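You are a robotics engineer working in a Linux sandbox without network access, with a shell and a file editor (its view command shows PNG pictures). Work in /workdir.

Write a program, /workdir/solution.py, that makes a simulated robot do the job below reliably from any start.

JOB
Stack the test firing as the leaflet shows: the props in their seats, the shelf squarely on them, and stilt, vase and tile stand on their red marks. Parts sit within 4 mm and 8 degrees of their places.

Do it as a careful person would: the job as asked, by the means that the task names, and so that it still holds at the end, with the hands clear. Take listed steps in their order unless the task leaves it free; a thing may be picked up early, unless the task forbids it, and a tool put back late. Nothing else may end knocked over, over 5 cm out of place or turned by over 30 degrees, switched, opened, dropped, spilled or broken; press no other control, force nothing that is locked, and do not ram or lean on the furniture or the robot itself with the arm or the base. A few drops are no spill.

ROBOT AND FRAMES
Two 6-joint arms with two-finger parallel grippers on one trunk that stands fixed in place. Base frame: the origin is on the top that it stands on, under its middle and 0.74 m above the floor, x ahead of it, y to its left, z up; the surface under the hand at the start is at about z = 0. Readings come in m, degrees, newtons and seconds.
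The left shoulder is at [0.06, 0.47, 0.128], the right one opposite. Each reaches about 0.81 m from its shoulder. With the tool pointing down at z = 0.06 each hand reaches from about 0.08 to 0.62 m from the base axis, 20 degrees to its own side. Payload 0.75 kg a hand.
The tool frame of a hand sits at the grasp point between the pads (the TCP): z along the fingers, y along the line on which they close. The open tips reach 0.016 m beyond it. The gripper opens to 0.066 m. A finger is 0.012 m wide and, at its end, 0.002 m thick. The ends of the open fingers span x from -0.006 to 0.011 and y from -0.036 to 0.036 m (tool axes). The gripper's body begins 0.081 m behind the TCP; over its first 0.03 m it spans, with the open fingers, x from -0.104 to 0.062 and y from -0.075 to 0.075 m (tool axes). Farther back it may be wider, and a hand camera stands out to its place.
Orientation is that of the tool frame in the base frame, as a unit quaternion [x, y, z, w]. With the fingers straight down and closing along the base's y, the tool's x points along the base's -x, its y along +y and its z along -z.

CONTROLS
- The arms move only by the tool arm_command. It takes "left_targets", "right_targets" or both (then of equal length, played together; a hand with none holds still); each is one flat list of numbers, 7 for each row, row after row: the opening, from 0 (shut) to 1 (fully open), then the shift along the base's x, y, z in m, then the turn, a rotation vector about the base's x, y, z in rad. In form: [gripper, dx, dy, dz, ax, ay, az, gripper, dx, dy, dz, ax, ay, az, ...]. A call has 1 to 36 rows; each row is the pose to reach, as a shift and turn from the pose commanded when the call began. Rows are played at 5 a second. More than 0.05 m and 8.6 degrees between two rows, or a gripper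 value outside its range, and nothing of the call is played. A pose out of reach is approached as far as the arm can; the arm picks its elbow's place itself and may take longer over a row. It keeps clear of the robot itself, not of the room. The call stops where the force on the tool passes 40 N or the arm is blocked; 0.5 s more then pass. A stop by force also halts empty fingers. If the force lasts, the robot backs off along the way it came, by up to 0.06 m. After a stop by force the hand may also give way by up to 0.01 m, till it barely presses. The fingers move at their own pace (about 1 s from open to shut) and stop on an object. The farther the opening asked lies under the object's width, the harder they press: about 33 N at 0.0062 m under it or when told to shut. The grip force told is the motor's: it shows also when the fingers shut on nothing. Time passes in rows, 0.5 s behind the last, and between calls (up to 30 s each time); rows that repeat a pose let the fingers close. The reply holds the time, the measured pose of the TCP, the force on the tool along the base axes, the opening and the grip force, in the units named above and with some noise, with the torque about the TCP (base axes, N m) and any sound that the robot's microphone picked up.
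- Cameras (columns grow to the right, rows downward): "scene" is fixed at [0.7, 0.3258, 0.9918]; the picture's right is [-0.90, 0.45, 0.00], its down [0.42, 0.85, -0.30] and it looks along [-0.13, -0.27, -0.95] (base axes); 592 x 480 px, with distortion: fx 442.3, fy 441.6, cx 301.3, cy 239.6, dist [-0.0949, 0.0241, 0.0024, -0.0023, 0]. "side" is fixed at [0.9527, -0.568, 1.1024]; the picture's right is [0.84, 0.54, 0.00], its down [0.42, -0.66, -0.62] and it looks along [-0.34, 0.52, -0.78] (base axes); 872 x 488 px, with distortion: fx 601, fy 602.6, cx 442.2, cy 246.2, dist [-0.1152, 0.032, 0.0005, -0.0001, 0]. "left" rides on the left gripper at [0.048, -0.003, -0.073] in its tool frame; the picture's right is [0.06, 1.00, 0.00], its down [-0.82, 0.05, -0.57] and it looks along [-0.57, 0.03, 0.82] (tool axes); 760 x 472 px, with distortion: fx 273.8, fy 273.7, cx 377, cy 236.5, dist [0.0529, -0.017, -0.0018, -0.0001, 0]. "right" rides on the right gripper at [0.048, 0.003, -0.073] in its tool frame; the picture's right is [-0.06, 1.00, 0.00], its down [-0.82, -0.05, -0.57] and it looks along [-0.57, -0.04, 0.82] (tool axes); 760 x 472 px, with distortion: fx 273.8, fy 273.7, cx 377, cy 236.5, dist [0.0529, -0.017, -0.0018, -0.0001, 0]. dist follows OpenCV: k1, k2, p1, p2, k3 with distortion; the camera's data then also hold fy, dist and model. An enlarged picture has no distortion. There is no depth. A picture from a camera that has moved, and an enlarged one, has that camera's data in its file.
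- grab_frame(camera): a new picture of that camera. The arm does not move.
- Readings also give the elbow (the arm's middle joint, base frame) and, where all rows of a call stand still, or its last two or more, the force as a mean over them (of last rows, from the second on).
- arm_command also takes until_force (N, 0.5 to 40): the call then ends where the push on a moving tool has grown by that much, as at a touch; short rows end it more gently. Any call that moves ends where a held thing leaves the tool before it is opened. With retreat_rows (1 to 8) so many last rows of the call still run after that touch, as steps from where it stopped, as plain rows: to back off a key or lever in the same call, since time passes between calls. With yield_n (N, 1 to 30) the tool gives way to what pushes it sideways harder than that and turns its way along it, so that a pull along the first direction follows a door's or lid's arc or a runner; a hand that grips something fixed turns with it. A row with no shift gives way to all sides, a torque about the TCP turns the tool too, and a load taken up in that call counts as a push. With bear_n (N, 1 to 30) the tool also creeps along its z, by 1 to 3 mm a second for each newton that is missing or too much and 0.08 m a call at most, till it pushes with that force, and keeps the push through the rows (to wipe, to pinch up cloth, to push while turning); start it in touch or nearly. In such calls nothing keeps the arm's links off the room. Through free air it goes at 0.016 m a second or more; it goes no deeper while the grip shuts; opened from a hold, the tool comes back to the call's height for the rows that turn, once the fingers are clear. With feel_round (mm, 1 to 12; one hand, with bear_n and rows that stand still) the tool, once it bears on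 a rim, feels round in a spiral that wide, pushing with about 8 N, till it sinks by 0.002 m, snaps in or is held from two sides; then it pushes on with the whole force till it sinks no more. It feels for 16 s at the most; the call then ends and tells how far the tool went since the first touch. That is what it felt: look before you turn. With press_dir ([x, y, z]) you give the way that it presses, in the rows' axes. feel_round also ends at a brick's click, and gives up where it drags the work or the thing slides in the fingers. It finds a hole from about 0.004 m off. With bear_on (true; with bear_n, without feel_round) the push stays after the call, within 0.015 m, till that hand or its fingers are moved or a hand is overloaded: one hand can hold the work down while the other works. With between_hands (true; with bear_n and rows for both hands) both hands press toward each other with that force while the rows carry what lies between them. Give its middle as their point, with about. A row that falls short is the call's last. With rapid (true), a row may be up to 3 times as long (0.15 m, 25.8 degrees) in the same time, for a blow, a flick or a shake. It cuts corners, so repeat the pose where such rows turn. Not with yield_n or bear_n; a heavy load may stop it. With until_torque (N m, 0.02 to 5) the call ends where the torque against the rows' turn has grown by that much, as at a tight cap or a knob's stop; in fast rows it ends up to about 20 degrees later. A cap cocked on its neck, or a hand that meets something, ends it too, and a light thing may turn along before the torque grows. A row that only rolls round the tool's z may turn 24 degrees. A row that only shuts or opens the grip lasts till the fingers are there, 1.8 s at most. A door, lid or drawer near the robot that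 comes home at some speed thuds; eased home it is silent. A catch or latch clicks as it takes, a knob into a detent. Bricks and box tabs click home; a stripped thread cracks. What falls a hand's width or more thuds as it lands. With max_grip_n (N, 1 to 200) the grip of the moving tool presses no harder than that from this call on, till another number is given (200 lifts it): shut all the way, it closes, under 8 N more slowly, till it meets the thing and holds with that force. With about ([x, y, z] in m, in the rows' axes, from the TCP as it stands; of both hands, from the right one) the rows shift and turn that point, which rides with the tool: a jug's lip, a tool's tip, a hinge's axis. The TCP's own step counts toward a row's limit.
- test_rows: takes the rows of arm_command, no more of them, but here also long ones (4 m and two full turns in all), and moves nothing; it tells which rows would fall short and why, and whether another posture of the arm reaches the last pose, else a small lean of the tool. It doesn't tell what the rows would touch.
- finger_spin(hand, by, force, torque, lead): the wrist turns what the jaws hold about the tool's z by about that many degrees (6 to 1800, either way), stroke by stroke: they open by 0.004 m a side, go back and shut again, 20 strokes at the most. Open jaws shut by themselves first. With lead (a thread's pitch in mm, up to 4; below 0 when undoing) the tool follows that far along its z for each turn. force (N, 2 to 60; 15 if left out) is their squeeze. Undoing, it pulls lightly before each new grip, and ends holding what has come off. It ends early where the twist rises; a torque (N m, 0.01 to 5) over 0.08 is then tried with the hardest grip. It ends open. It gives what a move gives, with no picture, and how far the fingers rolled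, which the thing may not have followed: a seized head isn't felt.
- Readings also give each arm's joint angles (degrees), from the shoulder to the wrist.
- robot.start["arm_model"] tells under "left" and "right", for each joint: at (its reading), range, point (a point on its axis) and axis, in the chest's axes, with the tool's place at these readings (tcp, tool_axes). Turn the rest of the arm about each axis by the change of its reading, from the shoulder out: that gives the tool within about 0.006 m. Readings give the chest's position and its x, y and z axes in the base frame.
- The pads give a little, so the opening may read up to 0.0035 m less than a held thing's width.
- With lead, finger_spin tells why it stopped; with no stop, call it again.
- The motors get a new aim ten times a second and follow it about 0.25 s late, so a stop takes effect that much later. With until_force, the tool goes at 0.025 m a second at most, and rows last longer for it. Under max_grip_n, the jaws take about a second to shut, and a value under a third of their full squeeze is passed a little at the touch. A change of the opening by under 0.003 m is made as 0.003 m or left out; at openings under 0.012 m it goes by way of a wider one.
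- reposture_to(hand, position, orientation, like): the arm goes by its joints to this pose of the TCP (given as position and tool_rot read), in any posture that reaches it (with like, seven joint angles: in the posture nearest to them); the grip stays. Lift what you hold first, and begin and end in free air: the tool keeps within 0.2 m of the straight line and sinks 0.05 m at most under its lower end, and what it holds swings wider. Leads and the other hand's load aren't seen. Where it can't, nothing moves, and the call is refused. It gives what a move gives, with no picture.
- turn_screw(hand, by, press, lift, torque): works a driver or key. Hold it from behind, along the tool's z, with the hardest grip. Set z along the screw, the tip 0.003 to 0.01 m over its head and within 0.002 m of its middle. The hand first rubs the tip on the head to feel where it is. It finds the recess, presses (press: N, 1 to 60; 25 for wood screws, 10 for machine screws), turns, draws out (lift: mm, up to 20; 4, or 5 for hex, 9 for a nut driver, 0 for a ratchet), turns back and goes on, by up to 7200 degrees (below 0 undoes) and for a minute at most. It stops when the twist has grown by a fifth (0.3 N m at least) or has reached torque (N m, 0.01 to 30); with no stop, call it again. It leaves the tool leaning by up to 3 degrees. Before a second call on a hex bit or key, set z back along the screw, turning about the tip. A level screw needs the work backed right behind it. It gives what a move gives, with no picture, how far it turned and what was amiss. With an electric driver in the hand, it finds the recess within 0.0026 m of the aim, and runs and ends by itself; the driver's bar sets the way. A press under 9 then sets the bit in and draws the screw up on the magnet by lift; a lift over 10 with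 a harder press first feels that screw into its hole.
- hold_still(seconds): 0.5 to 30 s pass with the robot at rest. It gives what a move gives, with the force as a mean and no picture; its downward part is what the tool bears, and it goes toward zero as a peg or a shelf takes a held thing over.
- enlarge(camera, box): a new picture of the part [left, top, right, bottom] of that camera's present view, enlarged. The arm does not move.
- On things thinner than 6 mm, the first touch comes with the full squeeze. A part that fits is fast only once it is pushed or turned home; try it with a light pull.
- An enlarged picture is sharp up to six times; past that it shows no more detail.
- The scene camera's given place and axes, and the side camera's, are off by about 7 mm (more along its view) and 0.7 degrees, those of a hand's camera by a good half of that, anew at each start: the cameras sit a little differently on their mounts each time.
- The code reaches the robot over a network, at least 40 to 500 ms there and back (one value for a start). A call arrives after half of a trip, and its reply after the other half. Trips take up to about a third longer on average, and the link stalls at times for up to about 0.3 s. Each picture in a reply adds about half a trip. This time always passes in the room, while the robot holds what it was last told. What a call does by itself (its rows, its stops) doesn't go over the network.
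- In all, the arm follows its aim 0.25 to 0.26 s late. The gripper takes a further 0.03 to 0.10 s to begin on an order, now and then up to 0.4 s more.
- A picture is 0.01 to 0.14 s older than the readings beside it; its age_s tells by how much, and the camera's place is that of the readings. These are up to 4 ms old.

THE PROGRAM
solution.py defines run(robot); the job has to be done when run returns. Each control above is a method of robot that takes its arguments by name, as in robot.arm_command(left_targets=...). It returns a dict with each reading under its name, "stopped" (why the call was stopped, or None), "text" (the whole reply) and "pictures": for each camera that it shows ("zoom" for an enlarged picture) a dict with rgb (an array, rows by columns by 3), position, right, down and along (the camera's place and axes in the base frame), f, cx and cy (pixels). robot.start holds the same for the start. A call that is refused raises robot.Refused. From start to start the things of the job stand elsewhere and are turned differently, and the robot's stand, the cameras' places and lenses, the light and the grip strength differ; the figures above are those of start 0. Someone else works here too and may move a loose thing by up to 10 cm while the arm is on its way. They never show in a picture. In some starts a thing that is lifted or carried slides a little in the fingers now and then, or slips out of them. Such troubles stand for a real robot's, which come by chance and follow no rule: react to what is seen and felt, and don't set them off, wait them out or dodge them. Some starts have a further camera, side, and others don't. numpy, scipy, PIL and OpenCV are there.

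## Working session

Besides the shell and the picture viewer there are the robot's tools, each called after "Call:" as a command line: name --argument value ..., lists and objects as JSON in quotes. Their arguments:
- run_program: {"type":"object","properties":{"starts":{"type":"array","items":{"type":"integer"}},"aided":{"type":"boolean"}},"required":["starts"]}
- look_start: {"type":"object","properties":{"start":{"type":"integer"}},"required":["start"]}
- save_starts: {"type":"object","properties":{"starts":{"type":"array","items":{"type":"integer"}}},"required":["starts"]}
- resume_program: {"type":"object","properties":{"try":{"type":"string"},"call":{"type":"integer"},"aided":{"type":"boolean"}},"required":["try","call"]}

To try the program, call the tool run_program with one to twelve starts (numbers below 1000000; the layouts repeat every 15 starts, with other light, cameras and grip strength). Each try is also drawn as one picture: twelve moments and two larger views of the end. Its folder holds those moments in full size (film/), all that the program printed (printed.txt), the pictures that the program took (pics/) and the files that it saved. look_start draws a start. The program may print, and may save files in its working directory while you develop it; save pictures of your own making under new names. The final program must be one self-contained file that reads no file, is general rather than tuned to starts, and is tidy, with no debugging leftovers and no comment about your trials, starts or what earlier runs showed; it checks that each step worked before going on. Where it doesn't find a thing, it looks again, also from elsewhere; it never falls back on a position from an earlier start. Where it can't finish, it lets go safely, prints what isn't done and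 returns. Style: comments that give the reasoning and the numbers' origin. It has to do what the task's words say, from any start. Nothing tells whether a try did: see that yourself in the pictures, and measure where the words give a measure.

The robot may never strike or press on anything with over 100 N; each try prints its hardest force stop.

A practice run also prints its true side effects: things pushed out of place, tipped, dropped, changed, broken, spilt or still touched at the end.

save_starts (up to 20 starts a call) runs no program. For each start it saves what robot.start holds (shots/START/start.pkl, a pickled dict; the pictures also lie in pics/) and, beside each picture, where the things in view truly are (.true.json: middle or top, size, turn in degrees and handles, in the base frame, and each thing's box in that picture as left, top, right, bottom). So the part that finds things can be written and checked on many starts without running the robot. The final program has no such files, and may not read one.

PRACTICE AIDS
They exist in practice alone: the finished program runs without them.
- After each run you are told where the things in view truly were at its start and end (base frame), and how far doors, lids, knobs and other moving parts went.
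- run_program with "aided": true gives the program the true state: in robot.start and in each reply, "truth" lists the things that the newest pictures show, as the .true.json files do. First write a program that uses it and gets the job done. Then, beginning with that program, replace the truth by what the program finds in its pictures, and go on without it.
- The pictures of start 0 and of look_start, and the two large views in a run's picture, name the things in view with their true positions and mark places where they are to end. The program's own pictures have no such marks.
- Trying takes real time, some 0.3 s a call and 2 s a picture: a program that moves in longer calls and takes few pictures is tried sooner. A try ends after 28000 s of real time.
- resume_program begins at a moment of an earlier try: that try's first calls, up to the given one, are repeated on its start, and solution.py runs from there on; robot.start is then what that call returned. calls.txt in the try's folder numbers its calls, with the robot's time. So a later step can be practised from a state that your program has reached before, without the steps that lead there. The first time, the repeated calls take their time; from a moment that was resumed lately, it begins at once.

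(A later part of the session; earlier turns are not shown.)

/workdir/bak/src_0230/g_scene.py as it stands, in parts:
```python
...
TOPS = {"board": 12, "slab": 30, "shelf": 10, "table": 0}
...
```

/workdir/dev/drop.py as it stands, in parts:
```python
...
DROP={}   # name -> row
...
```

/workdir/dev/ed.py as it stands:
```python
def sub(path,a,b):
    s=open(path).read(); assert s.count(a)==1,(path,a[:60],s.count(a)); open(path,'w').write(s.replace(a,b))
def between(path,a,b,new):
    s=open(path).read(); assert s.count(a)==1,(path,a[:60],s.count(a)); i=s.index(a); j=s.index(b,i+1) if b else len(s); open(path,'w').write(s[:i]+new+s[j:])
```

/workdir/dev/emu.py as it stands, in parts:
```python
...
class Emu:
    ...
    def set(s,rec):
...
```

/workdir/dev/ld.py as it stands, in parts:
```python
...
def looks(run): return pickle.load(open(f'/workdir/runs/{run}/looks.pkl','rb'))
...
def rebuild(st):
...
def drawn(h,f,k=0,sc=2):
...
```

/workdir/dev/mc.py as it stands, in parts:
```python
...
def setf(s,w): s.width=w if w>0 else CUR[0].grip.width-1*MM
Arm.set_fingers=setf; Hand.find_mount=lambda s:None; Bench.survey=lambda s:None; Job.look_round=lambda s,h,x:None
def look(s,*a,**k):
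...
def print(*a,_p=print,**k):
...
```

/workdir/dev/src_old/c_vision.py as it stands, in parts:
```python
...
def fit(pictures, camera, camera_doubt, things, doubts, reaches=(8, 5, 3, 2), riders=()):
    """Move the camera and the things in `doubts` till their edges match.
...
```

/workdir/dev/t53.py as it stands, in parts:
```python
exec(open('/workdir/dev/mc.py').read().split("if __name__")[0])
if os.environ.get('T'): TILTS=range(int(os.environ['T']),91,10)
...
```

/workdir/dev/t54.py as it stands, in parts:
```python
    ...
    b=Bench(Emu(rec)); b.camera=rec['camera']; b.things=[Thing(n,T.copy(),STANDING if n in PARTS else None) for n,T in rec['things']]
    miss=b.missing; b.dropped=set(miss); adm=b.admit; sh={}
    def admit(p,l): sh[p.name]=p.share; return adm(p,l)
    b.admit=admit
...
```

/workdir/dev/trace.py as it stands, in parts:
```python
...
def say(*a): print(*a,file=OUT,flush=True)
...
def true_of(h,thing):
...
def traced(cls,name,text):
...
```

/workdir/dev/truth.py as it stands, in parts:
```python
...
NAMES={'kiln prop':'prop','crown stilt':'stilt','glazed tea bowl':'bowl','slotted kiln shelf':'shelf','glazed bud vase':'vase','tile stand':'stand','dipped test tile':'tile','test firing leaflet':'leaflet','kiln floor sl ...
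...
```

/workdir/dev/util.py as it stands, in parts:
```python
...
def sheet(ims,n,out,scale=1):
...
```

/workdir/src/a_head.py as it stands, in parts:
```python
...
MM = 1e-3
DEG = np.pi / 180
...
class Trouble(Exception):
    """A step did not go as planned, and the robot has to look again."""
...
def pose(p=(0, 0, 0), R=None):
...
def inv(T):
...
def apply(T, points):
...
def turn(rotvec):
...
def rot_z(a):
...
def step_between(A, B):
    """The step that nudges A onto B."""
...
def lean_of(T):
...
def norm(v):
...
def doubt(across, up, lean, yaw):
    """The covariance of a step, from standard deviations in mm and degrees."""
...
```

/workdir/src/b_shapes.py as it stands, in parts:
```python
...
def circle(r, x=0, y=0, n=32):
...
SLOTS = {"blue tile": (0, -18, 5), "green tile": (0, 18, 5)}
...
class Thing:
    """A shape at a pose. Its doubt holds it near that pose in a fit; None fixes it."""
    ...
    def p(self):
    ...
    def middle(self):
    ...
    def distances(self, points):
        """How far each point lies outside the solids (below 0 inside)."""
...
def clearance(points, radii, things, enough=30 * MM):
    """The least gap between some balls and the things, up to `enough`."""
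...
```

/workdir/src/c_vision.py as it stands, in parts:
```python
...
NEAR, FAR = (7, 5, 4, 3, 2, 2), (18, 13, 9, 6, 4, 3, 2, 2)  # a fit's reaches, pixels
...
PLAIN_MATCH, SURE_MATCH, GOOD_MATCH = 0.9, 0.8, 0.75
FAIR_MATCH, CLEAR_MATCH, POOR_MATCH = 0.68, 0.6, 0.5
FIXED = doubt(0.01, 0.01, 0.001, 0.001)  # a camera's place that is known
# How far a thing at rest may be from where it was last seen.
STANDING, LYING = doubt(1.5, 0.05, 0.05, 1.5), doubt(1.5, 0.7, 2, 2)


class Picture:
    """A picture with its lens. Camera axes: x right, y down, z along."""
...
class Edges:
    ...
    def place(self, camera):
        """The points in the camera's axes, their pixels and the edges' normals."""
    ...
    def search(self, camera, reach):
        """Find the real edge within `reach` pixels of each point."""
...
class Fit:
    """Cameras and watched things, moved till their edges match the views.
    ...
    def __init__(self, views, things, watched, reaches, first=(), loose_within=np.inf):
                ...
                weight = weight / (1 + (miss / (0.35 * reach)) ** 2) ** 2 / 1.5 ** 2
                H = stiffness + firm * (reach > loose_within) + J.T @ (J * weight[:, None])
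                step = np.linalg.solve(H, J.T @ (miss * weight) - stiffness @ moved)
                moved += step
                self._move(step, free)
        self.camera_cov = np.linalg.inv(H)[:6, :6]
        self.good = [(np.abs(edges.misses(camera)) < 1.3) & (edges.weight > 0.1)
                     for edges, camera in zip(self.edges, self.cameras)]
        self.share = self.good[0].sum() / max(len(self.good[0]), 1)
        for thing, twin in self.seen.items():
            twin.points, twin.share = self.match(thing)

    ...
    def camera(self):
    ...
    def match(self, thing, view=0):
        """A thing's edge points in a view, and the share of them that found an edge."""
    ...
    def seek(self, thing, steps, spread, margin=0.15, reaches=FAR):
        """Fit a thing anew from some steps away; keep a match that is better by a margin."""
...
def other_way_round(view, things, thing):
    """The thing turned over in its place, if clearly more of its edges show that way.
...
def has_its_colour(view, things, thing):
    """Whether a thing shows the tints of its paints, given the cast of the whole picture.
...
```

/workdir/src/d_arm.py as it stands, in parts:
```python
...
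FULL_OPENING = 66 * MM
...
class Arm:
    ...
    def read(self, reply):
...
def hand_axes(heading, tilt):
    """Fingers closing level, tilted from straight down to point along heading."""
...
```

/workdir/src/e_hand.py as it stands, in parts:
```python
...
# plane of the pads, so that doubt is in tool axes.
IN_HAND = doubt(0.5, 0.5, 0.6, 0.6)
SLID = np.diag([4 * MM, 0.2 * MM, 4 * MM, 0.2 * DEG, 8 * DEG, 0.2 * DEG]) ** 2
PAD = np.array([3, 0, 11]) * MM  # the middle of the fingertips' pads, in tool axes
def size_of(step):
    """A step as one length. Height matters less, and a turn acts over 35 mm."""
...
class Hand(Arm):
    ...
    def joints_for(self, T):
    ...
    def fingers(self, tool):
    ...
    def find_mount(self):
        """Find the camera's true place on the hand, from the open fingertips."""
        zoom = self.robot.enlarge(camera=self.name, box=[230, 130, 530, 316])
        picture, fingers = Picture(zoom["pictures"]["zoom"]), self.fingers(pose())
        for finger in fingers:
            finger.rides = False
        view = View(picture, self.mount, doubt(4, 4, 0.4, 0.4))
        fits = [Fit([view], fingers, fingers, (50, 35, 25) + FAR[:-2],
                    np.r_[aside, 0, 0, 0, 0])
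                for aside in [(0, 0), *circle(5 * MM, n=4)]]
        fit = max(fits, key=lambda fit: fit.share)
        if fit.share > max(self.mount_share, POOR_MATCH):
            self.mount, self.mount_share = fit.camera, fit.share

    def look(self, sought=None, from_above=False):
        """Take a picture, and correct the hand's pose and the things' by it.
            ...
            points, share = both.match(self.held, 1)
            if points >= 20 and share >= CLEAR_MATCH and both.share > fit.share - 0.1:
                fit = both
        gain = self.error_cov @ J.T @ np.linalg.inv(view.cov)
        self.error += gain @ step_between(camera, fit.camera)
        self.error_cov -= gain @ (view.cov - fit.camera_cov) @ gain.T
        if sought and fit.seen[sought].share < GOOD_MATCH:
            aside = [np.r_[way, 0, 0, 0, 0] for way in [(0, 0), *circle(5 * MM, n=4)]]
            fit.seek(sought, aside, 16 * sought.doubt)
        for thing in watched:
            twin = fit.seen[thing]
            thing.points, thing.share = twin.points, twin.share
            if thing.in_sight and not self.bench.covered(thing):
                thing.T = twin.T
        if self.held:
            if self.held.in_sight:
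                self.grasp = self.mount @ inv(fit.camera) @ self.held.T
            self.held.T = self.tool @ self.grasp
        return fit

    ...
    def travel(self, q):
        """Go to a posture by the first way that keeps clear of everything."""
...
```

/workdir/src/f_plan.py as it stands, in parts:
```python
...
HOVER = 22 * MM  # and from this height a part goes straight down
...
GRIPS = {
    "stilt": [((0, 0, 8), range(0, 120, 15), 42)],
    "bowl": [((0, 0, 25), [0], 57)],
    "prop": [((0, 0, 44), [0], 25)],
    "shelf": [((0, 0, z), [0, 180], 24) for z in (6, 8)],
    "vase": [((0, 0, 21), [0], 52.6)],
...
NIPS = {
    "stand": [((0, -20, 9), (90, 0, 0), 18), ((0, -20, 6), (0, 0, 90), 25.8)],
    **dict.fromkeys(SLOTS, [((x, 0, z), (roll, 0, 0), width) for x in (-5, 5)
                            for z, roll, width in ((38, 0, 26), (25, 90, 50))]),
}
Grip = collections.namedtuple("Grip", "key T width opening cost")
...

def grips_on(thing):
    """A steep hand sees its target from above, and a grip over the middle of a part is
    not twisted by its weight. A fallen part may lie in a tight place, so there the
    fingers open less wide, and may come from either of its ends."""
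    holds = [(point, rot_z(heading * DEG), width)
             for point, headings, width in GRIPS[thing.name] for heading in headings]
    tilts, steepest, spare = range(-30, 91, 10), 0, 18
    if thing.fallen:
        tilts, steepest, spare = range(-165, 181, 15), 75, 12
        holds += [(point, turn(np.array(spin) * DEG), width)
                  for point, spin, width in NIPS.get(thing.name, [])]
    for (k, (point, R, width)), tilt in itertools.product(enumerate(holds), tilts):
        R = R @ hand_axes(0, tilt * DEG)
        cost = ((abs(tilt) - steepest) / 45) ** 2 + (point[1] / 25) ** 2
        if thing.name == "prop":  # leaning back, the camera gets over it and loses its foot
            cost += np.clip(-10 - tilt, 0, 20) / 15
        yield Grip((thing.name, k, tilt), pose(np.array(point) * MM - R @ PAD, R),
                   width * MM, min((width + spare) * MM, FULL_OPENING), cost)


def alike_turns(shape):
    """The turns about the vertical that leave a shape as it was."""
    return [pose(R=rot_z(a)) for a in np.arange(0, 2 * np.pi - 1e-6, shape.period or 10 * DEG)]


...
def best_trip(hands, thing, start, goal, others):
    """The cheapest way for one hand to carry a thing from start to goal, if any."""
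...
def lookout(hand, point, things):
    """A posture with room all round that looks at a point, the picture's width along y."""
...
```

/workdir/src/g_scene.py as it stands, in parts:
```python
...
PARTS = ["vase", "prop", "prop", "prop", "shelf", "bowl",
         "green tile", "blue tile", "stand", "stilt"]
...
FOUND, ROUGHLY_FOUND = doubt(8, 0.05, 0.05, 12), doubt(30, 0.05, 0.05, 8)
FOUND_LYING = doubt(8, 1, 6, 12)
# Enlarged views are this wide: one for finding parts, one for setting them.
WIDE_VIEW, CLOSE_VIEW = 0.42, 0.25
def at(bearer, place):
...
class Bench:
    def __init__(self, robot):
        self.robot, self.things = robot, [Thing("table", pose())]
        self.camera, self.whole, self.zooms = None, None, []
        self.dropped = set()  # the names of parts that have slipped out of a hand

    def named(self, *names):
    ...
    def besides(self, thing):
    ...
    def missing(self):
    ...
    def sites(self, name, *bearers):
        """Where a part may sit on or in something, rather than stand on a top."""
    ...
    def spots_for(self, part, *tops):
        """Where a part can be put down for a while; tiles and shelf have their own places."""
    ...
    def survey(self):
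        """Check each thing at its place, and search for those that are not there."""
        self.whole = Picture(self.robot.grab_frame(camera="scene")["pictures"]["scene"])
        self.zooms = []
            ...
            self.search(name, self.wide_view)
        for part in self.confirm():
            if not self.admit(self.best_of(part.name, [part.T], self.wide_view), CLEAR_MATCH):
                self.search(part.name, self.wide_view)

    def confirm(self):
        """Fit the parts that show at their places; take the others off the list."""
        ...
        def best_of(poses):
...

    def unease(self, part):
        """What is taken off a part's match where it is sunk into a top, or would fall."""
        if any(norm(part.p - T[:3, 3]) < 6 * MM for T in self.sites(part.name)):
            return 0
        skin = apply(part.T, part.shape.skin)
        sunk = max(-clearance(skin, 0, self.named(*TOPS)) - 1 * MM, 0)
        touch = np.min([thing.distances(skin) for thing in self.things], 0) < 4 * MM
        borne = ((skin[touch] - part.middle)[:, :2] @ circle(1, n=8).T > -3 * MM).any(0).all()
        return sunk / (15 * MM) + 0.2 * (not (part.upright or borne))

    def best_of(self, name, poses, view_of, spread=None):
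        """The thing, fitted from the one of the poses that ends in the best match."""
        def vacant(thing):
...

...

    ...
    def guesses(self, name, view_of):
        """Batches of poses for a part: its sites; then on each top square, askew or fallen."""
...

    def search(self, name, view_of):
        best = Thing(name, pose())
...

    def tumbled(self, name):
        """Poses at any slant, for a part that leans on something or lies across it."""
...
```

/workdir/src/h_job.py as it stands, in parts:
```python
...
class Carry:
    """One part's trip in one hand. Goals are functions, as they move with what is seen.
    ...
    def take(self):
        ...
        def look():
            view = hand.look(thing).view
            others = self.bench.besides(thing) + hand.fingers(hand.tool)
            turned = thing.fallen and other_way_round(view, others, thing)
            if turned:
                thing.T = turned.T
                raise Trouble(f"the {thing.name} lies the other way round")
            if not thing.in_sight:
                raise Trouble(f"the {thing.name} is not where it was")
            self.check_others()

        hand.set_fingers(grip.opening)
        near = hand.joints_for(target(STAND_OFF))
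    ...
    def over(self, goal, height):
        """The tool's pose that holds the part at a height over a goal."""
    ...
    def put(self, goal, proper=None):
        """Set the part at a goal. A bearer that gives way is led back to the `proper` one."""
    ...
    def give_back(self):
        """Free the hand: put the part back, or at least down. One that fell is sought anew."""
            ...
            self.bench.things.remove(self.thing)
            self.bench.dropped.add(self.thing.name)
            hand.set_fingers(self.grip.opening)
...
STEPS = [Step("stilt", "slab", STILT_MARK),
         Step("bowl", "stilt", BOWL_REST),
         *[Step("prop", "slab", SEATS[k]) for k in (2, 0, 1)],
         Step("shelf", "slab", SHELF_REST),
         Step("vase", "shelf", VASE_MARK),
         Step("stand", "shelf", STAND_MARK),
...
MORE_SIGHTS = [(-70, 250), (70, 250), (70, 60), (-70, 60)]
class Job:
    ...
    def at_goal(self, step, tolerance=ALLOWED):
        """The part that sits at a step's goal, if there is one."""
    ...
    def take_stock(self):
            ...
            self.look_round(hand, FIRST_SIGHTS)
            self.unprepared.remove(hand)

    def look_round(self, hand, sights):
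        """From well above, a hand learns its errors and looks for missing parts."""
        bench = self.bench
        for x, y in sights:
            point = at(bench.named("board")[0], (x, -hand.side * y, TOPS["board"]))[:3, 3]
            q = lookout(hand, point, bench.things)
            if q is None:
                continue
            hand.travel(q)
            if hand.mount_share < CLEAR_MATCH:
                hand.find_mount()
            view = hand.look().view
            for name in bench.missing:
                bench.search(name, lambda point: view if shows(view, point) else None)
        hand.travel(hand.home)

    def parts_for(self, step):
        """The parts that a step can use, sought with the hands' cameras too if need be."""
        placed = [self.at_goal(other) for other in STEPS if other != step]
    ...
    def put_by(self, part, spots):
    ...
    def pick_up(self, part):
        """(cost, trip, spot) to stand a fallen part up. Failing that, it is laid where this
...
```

```bash
cd /workdir; python3 - <<'E'
import sys; sys.path.insert(0,'dev')
from ed import *
between('src/f_plan.py','def grips_on(thing):','def alike_turns','''def grips_on(thing):
    """A steep hand sees its target from above, and a grip over the middle of a part is
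    not twisted by its weight. The fingers open with millimetres to spare, with few only
    in a tight place. A fallen part may be taken from any side."""
    holds = [(point, rot_z(heading * DEG), width)
             for point, headings, width in GRIPS[thing.name] for heading in headings]
    tilts, steepest, spares = range(-30, 91, 10), 0, (18, 8)
    if thing.fallen:
        tilts, steepest, spares = range(-165, 181, 15), 75, (12, 6)
        holds += [(point, turn(np.array(spin) * DEG), width)
                  for point, spin, width in NIPS.get(thing.name, [])]
    for (k, (point, R, width)), tilt, spare in itertools.product(enumerate(holds), tilts, spares):
        R = R @ hand_axes(0, tilt * DEG)
        cost = ((abs(tilt) - steepest) / 45) ** 2 + (point[1] / 25) ** 2 + 4 * (spare < 10)
        if thing.name == "prop":  # leaning back, the camera gets over it and loses its foot
            cost += np.clip(-10 - tilt, 0, 20) / 15
        yield Grip((thing.name, k, tilt), pose(np.array(point) * MM - R @ PAD, R),
                   width * MM, min((width + spare) * MM, FULL_OPENING), cost)


''')
between('src/g_scene.py','    def unease(self, part):','    def best_of(self, name, poses, view_of, spread','''    def unease(self, part):
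        """What is taken off a part's match where it is sunk into a top, floats, or would tip."""
        if any(norm(part.p - T[:3, 3]) < 6 * MM for T in self.sites(part.name)):
            return 0
        skin = apply(part.T, part.shape.skin)
        gaps = np.min([thing.distances(skin) for thing in self.things], 0)
        off = max(-clearance(skin, 0, self.named(*TOPS)), gaps.min(), 1 * MM) - 1 * MM
        props = (skin[gaps < 4 * MM] - part.middle)[:, :2]
        borne = (props @ circle(1, n=8).T > -3 * MM).any(0).all()
        return off / (15 * MM) + 0.2 * (not (part.upright or borne))

''')
sub('src/g_scene.py','''        props = (skin[gaps < 4 * MM] - part.middle)[:, :2]
        borne = (props @ circle''','''        feet = (skin[gaps < 4 * MM] - part.middle)[:, :2]
        borne = (feet @ circle''')
sub('src/e_hand.py','''            fit.seek(sought, aside, 16 * sought.doubt)
''','''            fit.seek(sought, aside, 16 * sought.doubt)
            if not sought.upright:  # the scene camera knew little more than its line of sight
                way = np.r_[sought.middle - self.bench.camera[:3, 3], 0, 0, 0]
                fit.seek(sought, np.outer(np.arange(-24, 25, 4) * MM, way / norm(way)), ASKEW)
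''')
sub('src/e_hand.py','''IN_HAND = doubt(''','''IN_HAND = doubt(''')
sub('src/c_vision.py','''STANDING, LYING = doubt(1.5, 0.05, 0.05, 1.5), doubt(1.5, 0.7, 2, 2)
''','''STANDING, LYING, ASKEW = doubt(1.5, 0.05, 0.05, 1.5), doubt(1.5, 0.7, 2, 2), doubt(3, 3, 10, 10)
''')
sub('src/h_job.py','''            others = self.bench.besides(thing) + hand.fingers(hand.tool)
            turned = thing.fallen and other_way_round(view, others, thing)
            if turned:
                thing.T = turned.T
                raise Trouble(f"the {thing.name} lies the other way round")
''','''            if thing.fallen:
                others = self.bench.besides(thing) + hand.fingers(hand.tool)
                thing.T = (other_way_round(view, others, thing) or thing).T
            if not thing.upright and size_of(step_between(self.start, thing.T)) > 7 * MM:
                raise Trouble(f"the {thing.name} lies otherwise than it seemed")
''')
E
export OMP_NUM_THREADS=1; (python dev/t54.py 040_start0:9 > /tmp/a.txt 2>&1 & python dev/t54.py 040_start11:14 > /tmp/b.txt 2>&1; wait); cat /tmp/a.txt /tmp/b.txt
cat > dev/t58.py <<'E'
exec(open('/workdir/dev/ld.py').read())
run=sys.argv[1]; L=looks(run); ims=[]
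for k in map(int,sys.argv[2:]):
    st=L[k]; h=rebuild(st); t=h.bench.named(os.environ['N'])[0]; fit=h.look(t); M=pose((0.435,0.09,0.012))@inv(h.bench.named('slab')[0].T)
    print(k,t.points,round(t.share,2),apply(M,t.middle)*1000,round(lean_of(t.T)/DEG),[(x['centre'],x['tilt']) for x in st['truth'] or [] if NAMES[x['name']]==t.name.split()[-1]])
    ims.append(drawn(h,fit,0,1)[60:400,180:600])
sheet(ims,3,'/workdir/v/a.png')
E
N="blue tile" python dev/t58.py 040_start11 107 108 110
```

```text
040_start0:9 vase 0.85 [ 385.7  -198.93   46.99] 0 [ 0. -0.  1.] [([0.385, -0.2, 0.047], 0)]
missing [] cpu 37
040_start11:14 blue tile 0.97 [346.71 -63.94  38.21] 20 [-0.19  0.28  0.94] [([0.346, -0.068, 0.025], 112), ([0.477, 0.107, 0.142], 0)]
missing [] cpu 98
107 61 0.33 [346.74 -63.92  38.2 ] 20 [([0.346, -0.068, 0.025], 112), ([0.477, 0.107, 0.142], 0)]
108 59 0.27 [346.74 -63.92  38.2 ] 20 [([0.346, -0.068, 0.025], 112), ([0.477, 0.107, 0.142], 0)]
110 64 0.06 [346.78 -63.91  38.15] 20 [([0.346, -0.068, 0.025], 112), ([0.477, 0.107, 0.142], 0)]
```

View /workdir/v/a.png

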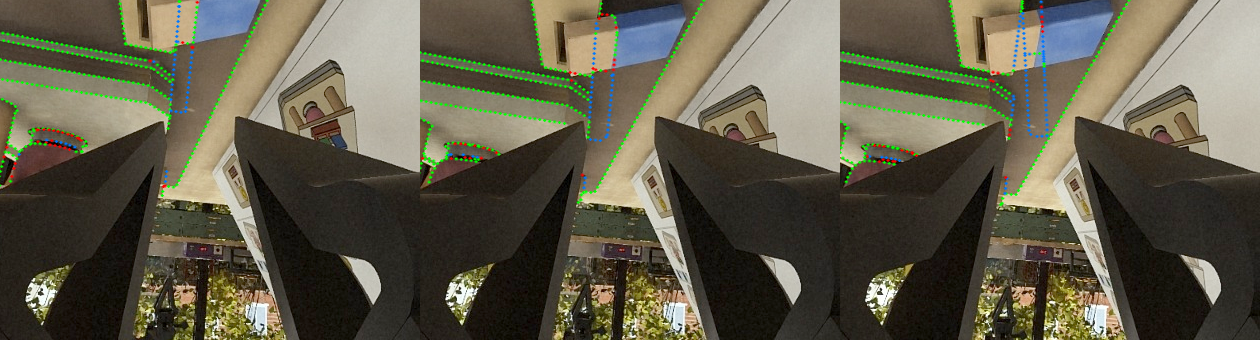

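```bash
cd /workdir; export OMP_NUM_THREADS=1; cat > dev/t59.py <<'E'
exec(open('/workdir/dev/ld.py').read()); exec(open('/workdir/dev/emu.py').read())
for a in sys.argv[1:]:
    run,k=a.split(':'); rec=pickle.load(open(f'/workdir/runs/{run}/scenes.pkl','rb'))[int(k)]
    b=Bench(Emu(rec)); b.camera=rec['camera']; b.things=[Thing(n,T.copy(),STANDING if n in PARTS else None) for n,T in rec['things']]
    b.whole=Picture(b.robot.pic); name=b.missing[0]; M=pose((0.435,0.09,0.012))@inv(b.named('slab')[0].T)
    print(a,[(x['centre'],x['tilt'],x['yaw']) for x in rec['truth'] or [] if NAMES[x['name']]==name.split()[-1]])
    r=[(k,b.best_of(name,[T],b.wide_view)) for k,T in enumerate(b.tumbled(name))]
    for k,t in sorted(r,key=lambda p:-p[1].share)[:8]: print('  ',k,t.points,round(t.share,2),apply(M,t.middle)*1000,round(lean_of(t.T)/DEG),t.T[:3,2],round(b.unease(t),2))
E
python dev/t59.py 040_start11:14; grep -h DROPPED runs/040*/trace.txt runs/038*/trace.txt runs/036*/trace.txt | grep -vE "t0$" | cut -c1-150;  grep DROPPED runs/040*/trace.txt | grep -E " t[1-9]" | cut -c1-170
```

```text
040_start11:14 [([0.346, -0.068, 0.025], 112, 92.0), ([0.477, 0.107, 0.142], 0, 90.0)]
   1 33 1.0 [346.66 -63.94  38.26] 20 [-0.18  0.28  0.94] 0.0
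   3 45 0.82 [344.95 -68.76  20.9 ] 111 [-0.93 -0.03 -0.36] 0.16
   2 34 0.71 [347.85 -62.96  41.21] 22 [-0.19  0.32  0.93] 0.21
   16 41 0.66 [327.84 -67.36  20.73] 55 [0.82 0.09 0.57] 0.0
   5 40 0.64 [351.43 -66.12  31.84] 134 [-0.7  -0.13 -0.7 ] 0.21
   0 47 0.57 [348.31 -66.36  29.97] 113 [-0.92 -0.04 -0.38] 0.41
   11 48 0.53 [346.43 -67.61  25.07] 99 [-0.99  0.03 -0.15] 0.22
   29 51 0.51 [349.6  -66.94  28.28] 91 [-1.    0.07 -0.02] 0.2
DROPPED green tile row 8 z 0.141 [0.37, -0.06, 0.042] y90.0 t0 [0.329, -0.104, 0.016] y90.0 t90
DROPPED green tile row 9 z 0.124 [0.37, -0.06, 0.042] y90.0 t0 [0.409, -0.038, 0.016] y-177.0 t90
DROPPED green tile row 8 z 0.121 [0.37, -0.06, 0.042] y90.0 t0 [0.412, -0.105, 0.016] y91.0 t90
DROPPED green tile row 5 z 0.108 [0.37, -0.16, 0.042] y90.0 t0 [0.371, -0.248, 0.036] y-90.0 t121
DROPPED prop row 11 z 0.090 [0.54, -0.205, 0.044] y90.0 t0 [0.528, -0.143, 0.044] y90.0 t0 [0.5, -0.129, 0.024] y179.0 t90
DROPPED green tile row 6 z 0.125 [0.37, -0.06, 0.042] y90.0 t0 [0.29, -0.094, 0.004] y89.0 t90
DROPPED prop row 9 z 0.097 [0.54, -0.205, 0.044] y90.0 t0 [0.528, -0.143, 0.044] y90.0 t0 [0.494, -0.108, 0.024] y3.0 t90
DROPPED vase row 11 z 0.134 [0.428, -0.205, 0.034] y-6.0 t100
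DROPPED green tile row 9 z 0.131 [0.37, -0.06, 0.042] y90.0 t0 [0.493, -0.076, 0.016] y132.0 t90
DROPPED bowl row 8 z 0.100 [0.521, 0.286, 0.035] y83.0 t15
DROPPED green tile row 5 z 0.104 [0.37, -0.06, 0.042] y90.0 t0 [0.37, -0.098, 0.039] y87.0 t90
DROPPED blue tile row 7 z 0.037 [0.37, -0.06, 0.063] y89.0 t0 [0.369, -0.099, 0.039] y84.0 t90
DROPPED green tile row 3 z 0.096 [0.37, -0.06, 0.042] y90.0 t0 [0.37, -0.126, 0.045] y90.0 t16
DROPPED blue tile row 4 z 0.036 [0.37, -0.059, 0.062] y90.0 t0 [0.37, -0.125, 0.045] y90.0 t15
runs/040_start11/trace.txt:DROPPED blue tile row 8 z 0.147 [0.346, -0.068, 0.025] y92.0 t112 [0.477, 0.107, 0.142] y90.0 t0
runs/040_start13/trace.txt:DROPPED green tile row 8 z 0.141 [0.37, -0.06, 0.042] y90.0 t0 [0.329, -0.104, 0.016] y90.0 t90
runs/040_start4/trace.txt:DROPPED blue tile row 8 z 0.149 [0.345, -0.047, 0.025] y93.0 t111 [0.477, 0.108, 0.142] y91.0 t0
runs/040_start6/trace.txt:DROPPED green tile row 9 z 0.124 [0.37, -0.06, 0.042] y90.0 t0 [0.409, -0.038, 0.016] y-177.0 t90
runs/040_start8/trace.txt:DROPPED green tile row 8 z 0.121 [0.37, -0.06, 0.042] y90.0 t0 [0.412, -0.105, 0.016] y91.0 t90
```

```bash
cd /workdir; python3 - <<'E'
import sys; sys.path.insert(0,'dev')
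from ed import *
sub('src/e_hand.py','''            if not sought.upright:  # the scene camera knew little more than its line of sight
                way = np.r_[sought.middle - self.bench.camera[:3, 3], 0, 0, 0]
                fit.seek(sought, np.outer(np.arange(-24, 25, 4) * MM, way / norm(way)), ASKEW)
''','')
sub('src/c_vision.py','''STANDING, LYING, ASKEW = doubt(1.5, 0.05, 0.05, 1.5), doubt(1.5, 0.7, 2, 2), doubt(3, 3, 10, 10)
''','''STANDING, LYING = doubt(1.5, 0.05, 0.05, 1.5), doubt(1.5, 0.7, 2, 2)
''')
sub('src/g_scene.py','''FOUND_LYING = doubt(8, 1, 6, 12)
''','''FOUND_LYING, ASKEW = doubt(8, 1, 6, 12), doubt(4, 4, 10, 10)
''')
sub('src/g_scene.py','''        self.dropped = set()  # the names of parts that have slipped out of a hand
''','''        self.doubtful = set()  # the names of parts that have slipped, or have misled a hand
''')
between('src/g_scene.py','    def best_of(self, name, poses, view_of, spread','    def admit(','''    def best_of(self, name, poses, view_of, spread=None, second=None):
        """The thing, fitted from the one of the poses that ends in the best match.
        A second view, if there is one, has to bear it out."""
        def vacant(thing):
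            return clearance(thing.middle[None], 0, self.named(*PARTS)) > 0

        best = Thing(name, pose())
        if name == "shelf":  # only its marks tell its ends apart
            poses = [T @ pose(R=rot_z(yaw)) for T in poses for yaw in (0, np.pi)]
        for guess in (Thing(name, T, spread) for T in poses):
            if spread is None:
                guess.doubt = FOUND if guess.upright else FOUND_LYING
            view = vacant(guess) and view_of(guess.middle)
            if view and best.share < PLAIN_MATCH:
                twin = Fit([view], self.things + [guess], [guess], FAR[1:]).seen[guess]
                if name in PARTS and twin.fallen and twin.in_sight:
                    twin = other_way_round(view, self.things, twin) or twin
                if second and twin.in_sight:
                    twin.doubt = twin.doubt if guess.upright else ASKEW
                    fit = Fit([view, second], self.things + [twin], [twin], FAR[1:])
                    twin = fit.seen[twin]
                    twin.share = fit.share_of_all
                if name in PARTS and twin.share > best.share:
                    twin.share -= self.unease(twin)
                    twin.share *= vacant(twin) and has_its_colour(view, self.things, twin)
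                if twin.in_sight and twin.share > best.share:
                    best = twin
        return best

''')
between('src/g_scene.py','    def search(self, name, view_of):','    def tumbled(','''    def search(self, name, view_of, second=None):
        best = Thing(name, pose())
        for poses in self.guesses(name, view_of):
            best = max(best, self.best_of(name, poses, view_of, second=second), key=matched)
            if best.share >= SURE_MATCH:
                break
        if name in self.doubtful and view_of == self.wide_view and best.share < PLAIN_MATCH:
            askew = self.best_of(name, self.tumbled(name), view_of, second=second)
            best = askew if askew.share > max(best.share, GOOD_MATCH) else best
        self.admit(best, FAIR_MATCH)

''')
sub('src/c_vision.py','''        self.share = self.good[0].sum() / max(len(self.good[0]), 1)
''','''        self.share, self.share_of_all = (good.sum() / max(len(good), 1)
                                         for good in (self.good[0], np.concatenate(self.good)))
''')
sub('src/c_vision.py','''FIXED = doubt(0.01''','''matched = operator.attrgetter("share")
FIXED = doubt(0.01''')
for f in ('src/c_vision.py','src/e_hand.py','src/g_scene.py'):
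    s=open(f).read(); open(f,'w').write(s.replace('key=lambda fit: fit.share','key=matched'))
sub('src/h_job.py','self.bench.dropped.add(self.thing.name)','self.bench.doubtful.add(self.thing.name)')
sub('src/h_job.py','''            if not thing.in_sight:
                raise Trouble(f"the {thing.name} is not where it was")
''','''            if not thing.in_sight:
                if not self.wary:
                    self.bench.doubtful.add(thing.name)
                raise Trouble(f"the {thing.name} is not where it was")
''')
sub('src/h_job.py','''            self.unprepared.remove(hand)

''','''            self.unprepared.remove(hand)
        placed = [self.at_goal(step) for step in STEPS]
        for part in self.bench.named(*self.bench.doubtful):
            if part not in placed and (not part.upright or PARTS.count(part.name) == 1):
                self.inspect(part)
        self.bench.doubtful &= set(self.bench.missing)

    def inspect(self, part):
        """A part may fit one picture in more than one way, so a hand takes a second."""
        bench = self.bench
        for hand in sorted(self.hands, key=lambda hand: norm(part.p - hand.shoulder)):
            q = lookout(hand, part.middle, bench.things)
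            if q is not None:
                hand.travel(q)
                second = hand.look().view._replace(cov=doubt(0.7, 0.7, 0.05, 0.05))
                hand.travel(hand.home)
                bench.things.remove(part)
                return bench.search(part.name, bench.wide_view, second)

''')
sub('dev/t54.py','b.dropped=','b.doubtful=')
sub('dev/mc.py','Job.look_round=lambda s,h,x:None','Job.look_round=lambda s,h,x:None; Job.inspect=lambda s,p:None')
E
grep -n "key=matched" src/*.py | wc -l; grep -n "dropped" src/*.py; grep -n "DROPPED blue" -B3 -A8 runs/040_start11/trace.txt | cut -c1-120 | head -20; grep -n "dev drop\|^[0-9]* *enlarge\|grab" runs/040_start11/calls.txt | sed -n '1,2p'; sed -n 466,474p runs/040_start11/calls.txt | cut -c1-100
```

```text
4
348-  slide [ 0.  0. 22.] miss [ 0.4  1.   0.8  0.1 -0.   0.1] Fz -4.2
349- PUT call 462
350-TROUBLE the right arm stopped: dev drop
351:DROPPED blue tile row 8 z 0.147 [0.346, -0.068, 0.025] y92.0 t112 [0.477, 0.107, 0.142] y90.0 t0
352-  fingers 25 -> 25.0 moved [ 0.2   0.    0.1   0.   -0.14 -0.08] F [2.9 1.3 0.1]
353-  slide [  0.2 -30.3  17.6] miss [ 0.1 -0.   1.5  0.5  0.2 -0.1] Fz -1.2
354-  travel right [-17.74 -18.34 107.16   0.    91.18 -17.74] miss [-0.7  -2.3   2.6  -1.03 -0.57 -0.  ] w 25.0 F [ 3. 
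355-SURVEY#14 cpu 113 z27 missing [] new ['blue tile'] vase[-36.    1.7] prop[42.1 61.8] prop[ 41.5 -61.3] prop[-46.7   
356-CARRY blue tile right cost 2.2 tilt 60 w 7 call 498 t 1075
357-  fingers 25 -> 25.0 moved [-2.7   0.4   0.   -0.11  0.11 -0.23] F [-0.7 -0.6  1.2]
358-  travel right [ 40.04  12.42 108.06  50.04  43.65 -98.77] miss [-1.51  0.52 -4.51 -0.15  0.5   0.02] w 25.0 F [ 0.4
359-  look#107 t1174 r sh 0.80 corr [ 0.3  -0.44 -0.67 -0.05 -0.06 -0.03] cpu 0.4 | blue tile 62 0.10 e [ 0.7  4.1 13.2]
3:3 15.0 s grab_frame
16:16 43.0 s grab_frame
466 1061.5 s grab_frame
467 1064.0 s arm_command
468 1067.2 s arm_command
469 1075.1 s arm_command
470 1075.5 s grab_frame
471 1076.2 s enlarge
472 1076.9 s enlarge
473 1078.0 s enlarge
474 1078.7 s enlarge
```

```bash
cd /workdir; python3 - <<'E'
import sys; sys.path.insert(0,'dev')
from ed import *
sub('src/h_job.py',"if part not in placed and (not part.upright or PARTS.count(part.name) == 1):","if part not in placed:")
sub('src/g_scene.py','''        for part in self.confirm():
''','''        for part in self.confirm():
            if not part.upright:
                self.doubtful.add(part.name)
''')
E
cat > dev/dropcycle.py <<'E'
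traced(Job,'inspect',lambda j,p:(lambda:f"INSPECT {p.name} "+' '.join(f"{round(lean_of(t.T)/DEG)} {true_of(j.hands[0],t)};" for t in j.bench.named(p.name))))
def _only(job):
    rng=np.random.default_rng(int(abs(job.bench.robot.start['left_position'][0])*1e5)); b=job.bench
    job.take_stock(); res=[]
    for name in ['blue tile','green tile','stand','blue tile','green tile','vase']:
        try:
            parts=[p for p in b.named(name) if p.upright]
            trips=[best_trip(job.hands,p,p.T,at(b.named('slab')[0],(40,0,100)),b.besides(p)) for p in parts]
            trip=min(trips,key=lambda t:t.cost,default=None)
            if not trip or not trip.hand: say('SKIP',name); continue
            DROP[name]=[int(rng.integers(5,13))]; c=Carry(trip,False); FOCUS[0]=trip.thing; h=trip.hand
            try:
                c.take(); h.travel(h.joints_for(c.over(lambda:at(b.named('slab')[0],(40,0,100))@trip.put@inv(trip.take),HOVER)))
            except Trouble: c.give_back()
        except Trouble: pass
        ok=False
        for attempt in range(7):
            try:
                job.take_stock()
                if not b.named(name): job.look_round(job.hands[1],MORE_SIGHTS)
                if not b.named(name): continue
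                part=b.named(name)[0]
                if part.upright and (name not in SLOTS or any(norm(part.p-T[:3,3])<0.004 for T in b.sites(name))): ok=True; break
                cost,trip,spot=job.pick_up(part) if part.fallen else job.put_by(part,b.spots_for(part,'board'))
                if cost==np.inf: say('TROUBLE no plan',name); break
                Carry(trip,attempt==0).run(lambda:spot)
            except Trouble: pass
        ts=[(t['tilt']) for t in b.robot.truth if NAMES[t['name']]==name.split()[-1]]
        say('RESULT',name,ok,attempt,ts); res.append(f'{name} {ok} {attempt}')
    print(res)
Job.run=_only
E
dev/mk.sh dev/truth.py dev/trace.py dev/drop.py dev/dropcycle.py
```

```text
(no output)
```

Call:
run_program --starts '[2,3,5,9,11,12]' --aided true

```text
start 2: the program ran to its end; ended at 2203 s after 794 calls; force stops 0; side effects: none; picture: runs/041_start2/film.png
truly, at the start (base frame, m): kiln prop middle [0.54, -0.205, 0.044], turned 90.0 degrees; kiln prop middle [0.528, -0.143, 0.044], turned 90.0 degrees; kiln prop middle [0.54, -0.081, 0.044], turned 90.0 degrees; crown stilt middle [0.54, 0.25, 0.019], turned 90.0 degrees; glazed tea bowl middle [0.54, 0.345, 0.03], turned 90.0 degrees; slotted kiln shelf middle [0.4, 0.325, 0.047], turned 90.0 degrees; glazed bud vase middle [0.385, -0.2, 0.047], turned 90.0 degrees; tile stand middle [0.457, -0.11, 0.021], turned 90.0 degrees; dipped test tile middle [0.37, -0.06, 0.042], turned 90.0 degrees; dipped test tile middle [0.37, -0.12, 0.042], turned 90.0 degrees; test firing leaflet middle [0.167, 0.078, 0.133], turned 93.0 degrees; kiln floor slab middle [0.435, 0.09, 0.027], turned 90.0 degrees; kiln ware board middle [0.455, 0.09, 0.021], turned 90.0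 degrees
truly, at the end (base frame, m): kiln prop middle [0.54, -0.205, 0.044], turned 90.0 degrees; kiln prop middle [0.528, -0.143, 0.044], turned 90.0 degrees; kiln prop middle [0.54, -0.081, 0.044], turned 90.0 degrees; crown stilt middle [0.54, 0.25, 0.019], turned 90.0 degrees; glazed tea bowl middle [0.54, 0.345, 0.03], turned 90.0 degrees; slotted kiln shelf middle [0.4, 0.325, 0.047], turned 90.0 degrees; glazed bud vase middle [0.421, 0.027, 0.077], turned 30.0 degrees; tile stand middle [0.452, -0.069, 0.021], turned 89.0 degrees; dipped test tile middle [0.374, -0.059, 0.042], turned 90.0 degrees; dipped test tile middle [0.405, -0.043, 0.016], turned 38.0 degrees
['blue tile True 0', 'green tile True 2', 'stand True 0', 'blue tile True 0', 'green tile False 6', 'vase True 4']
looks 134 real 3970 cpu 1781

start 3: the program ran to its end; ended at 1506 s after 601 calls; force stops 0; side effects: none; picture: runs/041_start3/film.png
truly, at the start (base frame, m): kiln prop middle [0.54, -0.205, 0.044], turned 90.0 degrees; kiln prop middle [0.528, -0.143, 0.044], turned 90.0 degrees; kiln prop middle [0.54, -0.081, 0.044], turned 90.0 degrees; crown stilt middle [0.54, 0.25, 0.019], turned 90.0 degrees; glazed tea bowl middle [0.54, 0.345, 0.03], turned 90.0 degrees; slotted kiln shelf middle [0.4, 0.325, 0.047], turned 90.0 degrees; glazed bud vase middle [0.385, -0.2, 0.047], turned 90.0 degrees; tile stand middle [0.457, -0.11, 0.021], turned 90.0 degrees; dipped test tile middle [0.37, -0.06, 0.042], turned 90.0 degrees; dipped test tile middle [0.37, -0.12, 0.042], turned 90.0 degrees; test firing leaflet middle [0.167, 0.009, 0.133], turned 89.0 degrees; kiln floor slab middle [0.435, 0.09, 0.027], turned 90.0 degrees; kiln ware board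 middle [0.455, 0.09, 0.021], turned 90.0 degrees
truly, at the end (base frame, m): kiln prop middle [0.54, -0.205, 0.044], turned 90.0 degrees; kiln prop middle [0.528, -0.143, 0.044], turned 90.0 degrees; kiln prop middle [0.54, -0.081, 0.044], turned 90.0 degrees; crown stilt middle [0.54, 0.25, 0.019], turned 90.0 degrees; glazed tea bowl middle [0.54, 0.345, 0.03], turned 90.0 degrees; slotted kiln shelf middle [0.4, 0.325, 0.047], turned 90.0 degrees; glazed bud vase middle [0.392, 0.026, 0.077], turned -118.0 degrees; tile stand middle [0.463, -0.056, 0.021], turned 89.0 degrees; dipped test tile middle [0.37, -0.061, 0.042], turned 89.0 degrees; dipped test tile middle [0.369, -0.121, 0.042], turned -90.0 degrees
['blue tile True 1', 'green tile True 2', 'stand True 0', 'blue tile True 2', 'green tile True 1', 'vase True 1']
looks 101 real 2799 cpu 928

start 5: the program ran to its end; ended at 1249 s after 439 calls; force stops 0; side effects: none; picture: runs/041_start5/film.png
truly, at the start (base frame, m): kiln prop middle [0.54, -0.205, 0.044], turned 90.0 degrees; kiln prop middle [0.528, -0.143, 0.044], turned 90.0 degrees; kiln prop middle [0.54, -0.081, 0.044], turned 90.0 degrees; crown stilt middle [0.54, 0.25, 0.019], turned 90.0 degrees; glazed tea bowl middle [0.54, 0.345, 0.03], turned 90.0 degrees; slotted kiln shelf middle [0.4, 0.325, 0.047], turned 90.0 degrees; glazed bud vase middle [0.385, -0.2, 0.047], turned 90.0 degrees; tile stand middle [0.457, -0.11, 0.021], turned 90.0 degrees; dipped test tile middle [0.37, -0.06, 0.042], turned 90.0 degrees; dipped test tile middle [0.37, -0.12, 0.042], turned 90.0 degrees; test firing leaflet middle [0.168, 0.058, 0.133], turned 87.0 degrees; kiln floor slab middle [0.435, 0.09, 0.027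], turned 90.0 degrees; kiln ware board middle [0.455, 0.09, 0.021], turned 90.0 degrees
truly, at the end (base frame, m): kiln prop middle [0.54, -0.205, 0.044], turned 90.0 degrees; kiln prop middle [0.528, -0.143, 0.044], turned 90.0 degrees; kiln prop middle [0.54, -0.081, 0.044], turned 90.0 degrees; crown stilt middle [0.54, 0.25, 0.019], turned 90.0 degrees; glazed tea bowl middle [0.54, 0.345, 0.03], turned 90.0 degrees; slotted kiln shelf middle [0.4, 0.325, 0.047], turned 90.0 degrees; glazed bud vase middle [0.422, 0.025, 0.077], turned -179.0 degrees; tile stand middle [0.457, -0.11, 0.021], turned 89.0 degrees; dipped test tile middle [0.37, -0.06, 0.042], turned -91.0 degrees; dipped test tile middle [0.431, -0.072, 0.016], turned 172.0 degrees
['blue tile True 3', 'green tile False 6', 'blue tile True 1', 'vase True 1']
looks 74 real 2161 cpu 661

start 9: the program ran to its end; ended at 1440 s after 585 calls; force stops 0; side effects: none; picture: runs/041_start9/film.png
truly, at the start (base frame, m): kiln prop middle [0.54, -0.205, 0.044], turned 90.0 degrees; kiln prop middle [0.528, -0.143, 0.044], turned 90.0 degrees; kiln prop middle [0.54, -0.081, 0.044], turned 90.0 degrees; crown stilt middle [0.54, 0.25, 0.019], turned 90.0 degrees; glazed tea bowl middle [0.54, 0.345, 0.03], turned 90.0 degrees; slotted kiln shelf middle [0.4, 0.325, 0.047], turned 90.0 degrees; glazed bud vase middle [0.385, -0.2, 0.047], turned 90.0 degrees; tile stand middle [0.457, -0.11, 0.021], turned 90.0 degrees; dipped test tile middle [0.37, -0.06, 0.042], turned 90.0 degrees; dipped test tile middle [0.37, -0.12, 0.042], turned 90.0 degrees; test firing leaflet middle [0.178, 0.063, 0.133], turned 86.0 degrees; kiln floor slab middle [0.435, 0.09, 0.027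], turned 90.0 degrees; kiln ware board middle [0.455, 0.09, 0.021], turned 90.0 degrees
truly, at the end (base frame, m): kiln prop middle [0.54, -0.205, 0.044], turned 90.0 degrees; kiln prop middle [0.528, -0.143, 0.044], turned 90.0 degrees; kiln prop middle [0.54, -0.081, 0.044], turned 90.0 degrees; crown stilt middle [0.54, 0.25, 0.019], turned 90.0 degrees; glazed tea bowl middle [0.54, 0.345, 0.03], turned 90.0 degrees; slotted kiln shelf middle [0.4, 0.325, 0.047], turned 90.0 degrees; glazed bud vase middle [0.421, 0.027, 0.077], turned 104.0 degrees; tile stand middle [0.461, -0.125, 0.021], turned -97.0 degrees; dipped test tile middle [0.37, -0.06, 0.042], turned 90.0 degrees; dipped test tile middle [0.369, -0.12, 0.042], turned -90.0 degrees
['blue tile True 0', 'green tile True 2', 'stand True 1', 'blue tile True 0', 'green tile True 3', 'vase True 2']
looks 103 real 2795 cpu 919

start 11: the program ran to its end; ended at 1136 s after 381 calls; force stops 0; side effects: none; picture: runs/041_start11/film.png
truly, at the start (base frame, m): kiln prop middle [0.54, -0.205, 0.044], turned 90.0 degrees; kiln prop middle [0.528, -0.143, 0.044], turned 90.0 degrees; kiln prop middle [0.54, -0.081, 0.044], turned 90.0 degrees; crown stilt middle [0.54, 0.25, 0.019], turned 90.0 degrees; glazed tea bowl middle [0.54, 0.345, 0.03], turned 90.0 degrees; slotted kiln shelf middle [0.4, 0.325, 0.047], turned 90.0 degrees; glazed bud vase middle [0.385, -0.2, 0.047], turned 90.0 degrees; tile stand middle [0.457, -0.11, 0.021], turned 90.0 degrees; dipped test tile middle [0.37, -0.06, 0.042], turned 90.0 degrees; dipped test tile middle [0.37, -0.12, 0.042], turned 90.0 degrees; test firing leaflet middle [0.18, 0.077, 0.133], turned 93.0 degrees; kiln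 floor slab middle [0.435, 0.09, 0.027], turned 90.0 degrees; kiln ware board middle [0.455, 0.09, 0.021], turned 90.0 degrees
truly, at the end (base frame, m): kiln prop middle [0.54, -0.205, 0.044], turned 90.0 degrees; kiln prop middle [0.528, -0.143, 0.044], turned 90.0 degrees; kiln prop middle [0.54, -0.081, 0.044], turned 90.0 degrees; crown stilt middle [0.54, 0.25, 0.019], turned 90.0 degrees; glazed tea bowl middle [0.54, 0.345, 0.03], turned 90.0 degrees; slotted kiln shelf middle [0.4, 0.325, 0.047], turned 90.0 degrees; glazed bud vase middle [0.386, -0.199, 0.047], turned 92.0 degrees; tile stand middle [0.455, -0.124, 0.021], turned -90.0 degrees; dipped test tile middle [0.37, -0.06, 0.042], turned 91.0 degrees; dipped test tile middle [0.37, -0.12, 0.042], turned -91.0 degrees
['blue tile True 0', 'green tile True 1', 'stand True 1', 'blue tile True 0', 'green tile True 1', 'vase True 0']
looks 60 real 2443 cpu 811

start 12: the program ran to its end; ended at 1185 s after 499 calls; force stops 0; side effects: none; picture: runs/041_start12/film.png
truly, at the start (base frame, m): kiln prop middle [0.54, -0.205, 0.044], turned 90.0 degrees; kiln prop middle [0.528, -0.143, 0.044], turned 90.0 degrees; kiln prop middle [0.54, -0.081, 0.044], turned 90.0 degrees; crown stilt middle [0.54, 0.25, 0.019], turned 90.0 degrees; glazed tea bowl middle [0.54, 0.345, 0.03], turned 90.0 degrees; slotted kiln shelf middle [0.4, 0.325, 0.047], turned 90.0 degrees; glazed bud vase middle [0.385, -0.2, 0.047], turned 90.0 degrees; tile stand middle [0.457, -0.11, 0.021], turned 90.0 degrees; dipped test tile middle [0.37, -0.06, 0.042], turned 90.0 degrees; dipped test tile middle [0.37, -0.12, 0.042], turned 90.0 degrees; test firing leaflet middle [0.176,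 0.074, 0.133], turned 86.0 degrees; kiln floor slab middle [0.435, 0.09, 0.027], turned 90.0 degrees; kiln ware board middle [0.455, 0.09, 0.021], turned 90.0 degrees
truly, at the end (base frame, m): kiln prop middle [0.54, -0.205, 0.044], turned 90.0 degrees; kiln prop middle [0.528, -0.143, 0.044], turned 90.0 degrees; kiln prop middle [0.54, -0.081, 0.044], turned 90.0 degrees; crown stilt middle [0.54, 0.25, 0.019], turned 90.0 degrees; glazed tea bowl middle [0.54, 0.345, 0.03], turned 90.0 degrees; slotted kiln shelf middle [0.4, 0.325, 0.047], turned 90.0 degrees; glazed bud vase middle [0.391, 0.027, 0.077], turned 119.0 degrees; tile stand middle [0.448, -0.101, 0.021], turned 84.0 degrees; dipped test tile middle [0.37, -0.06, 0.042], turned 89.0 degrees; dipped test tile middle [0.37, -0.12, 0.042], turned -90.0 degrees
['blue tile True 0', 'green tile True 1', 'stand True 0', 'blue tile True 3', 'green tile True 1', 'vase True 1']
looks 86 real 2484 cpu 786
```

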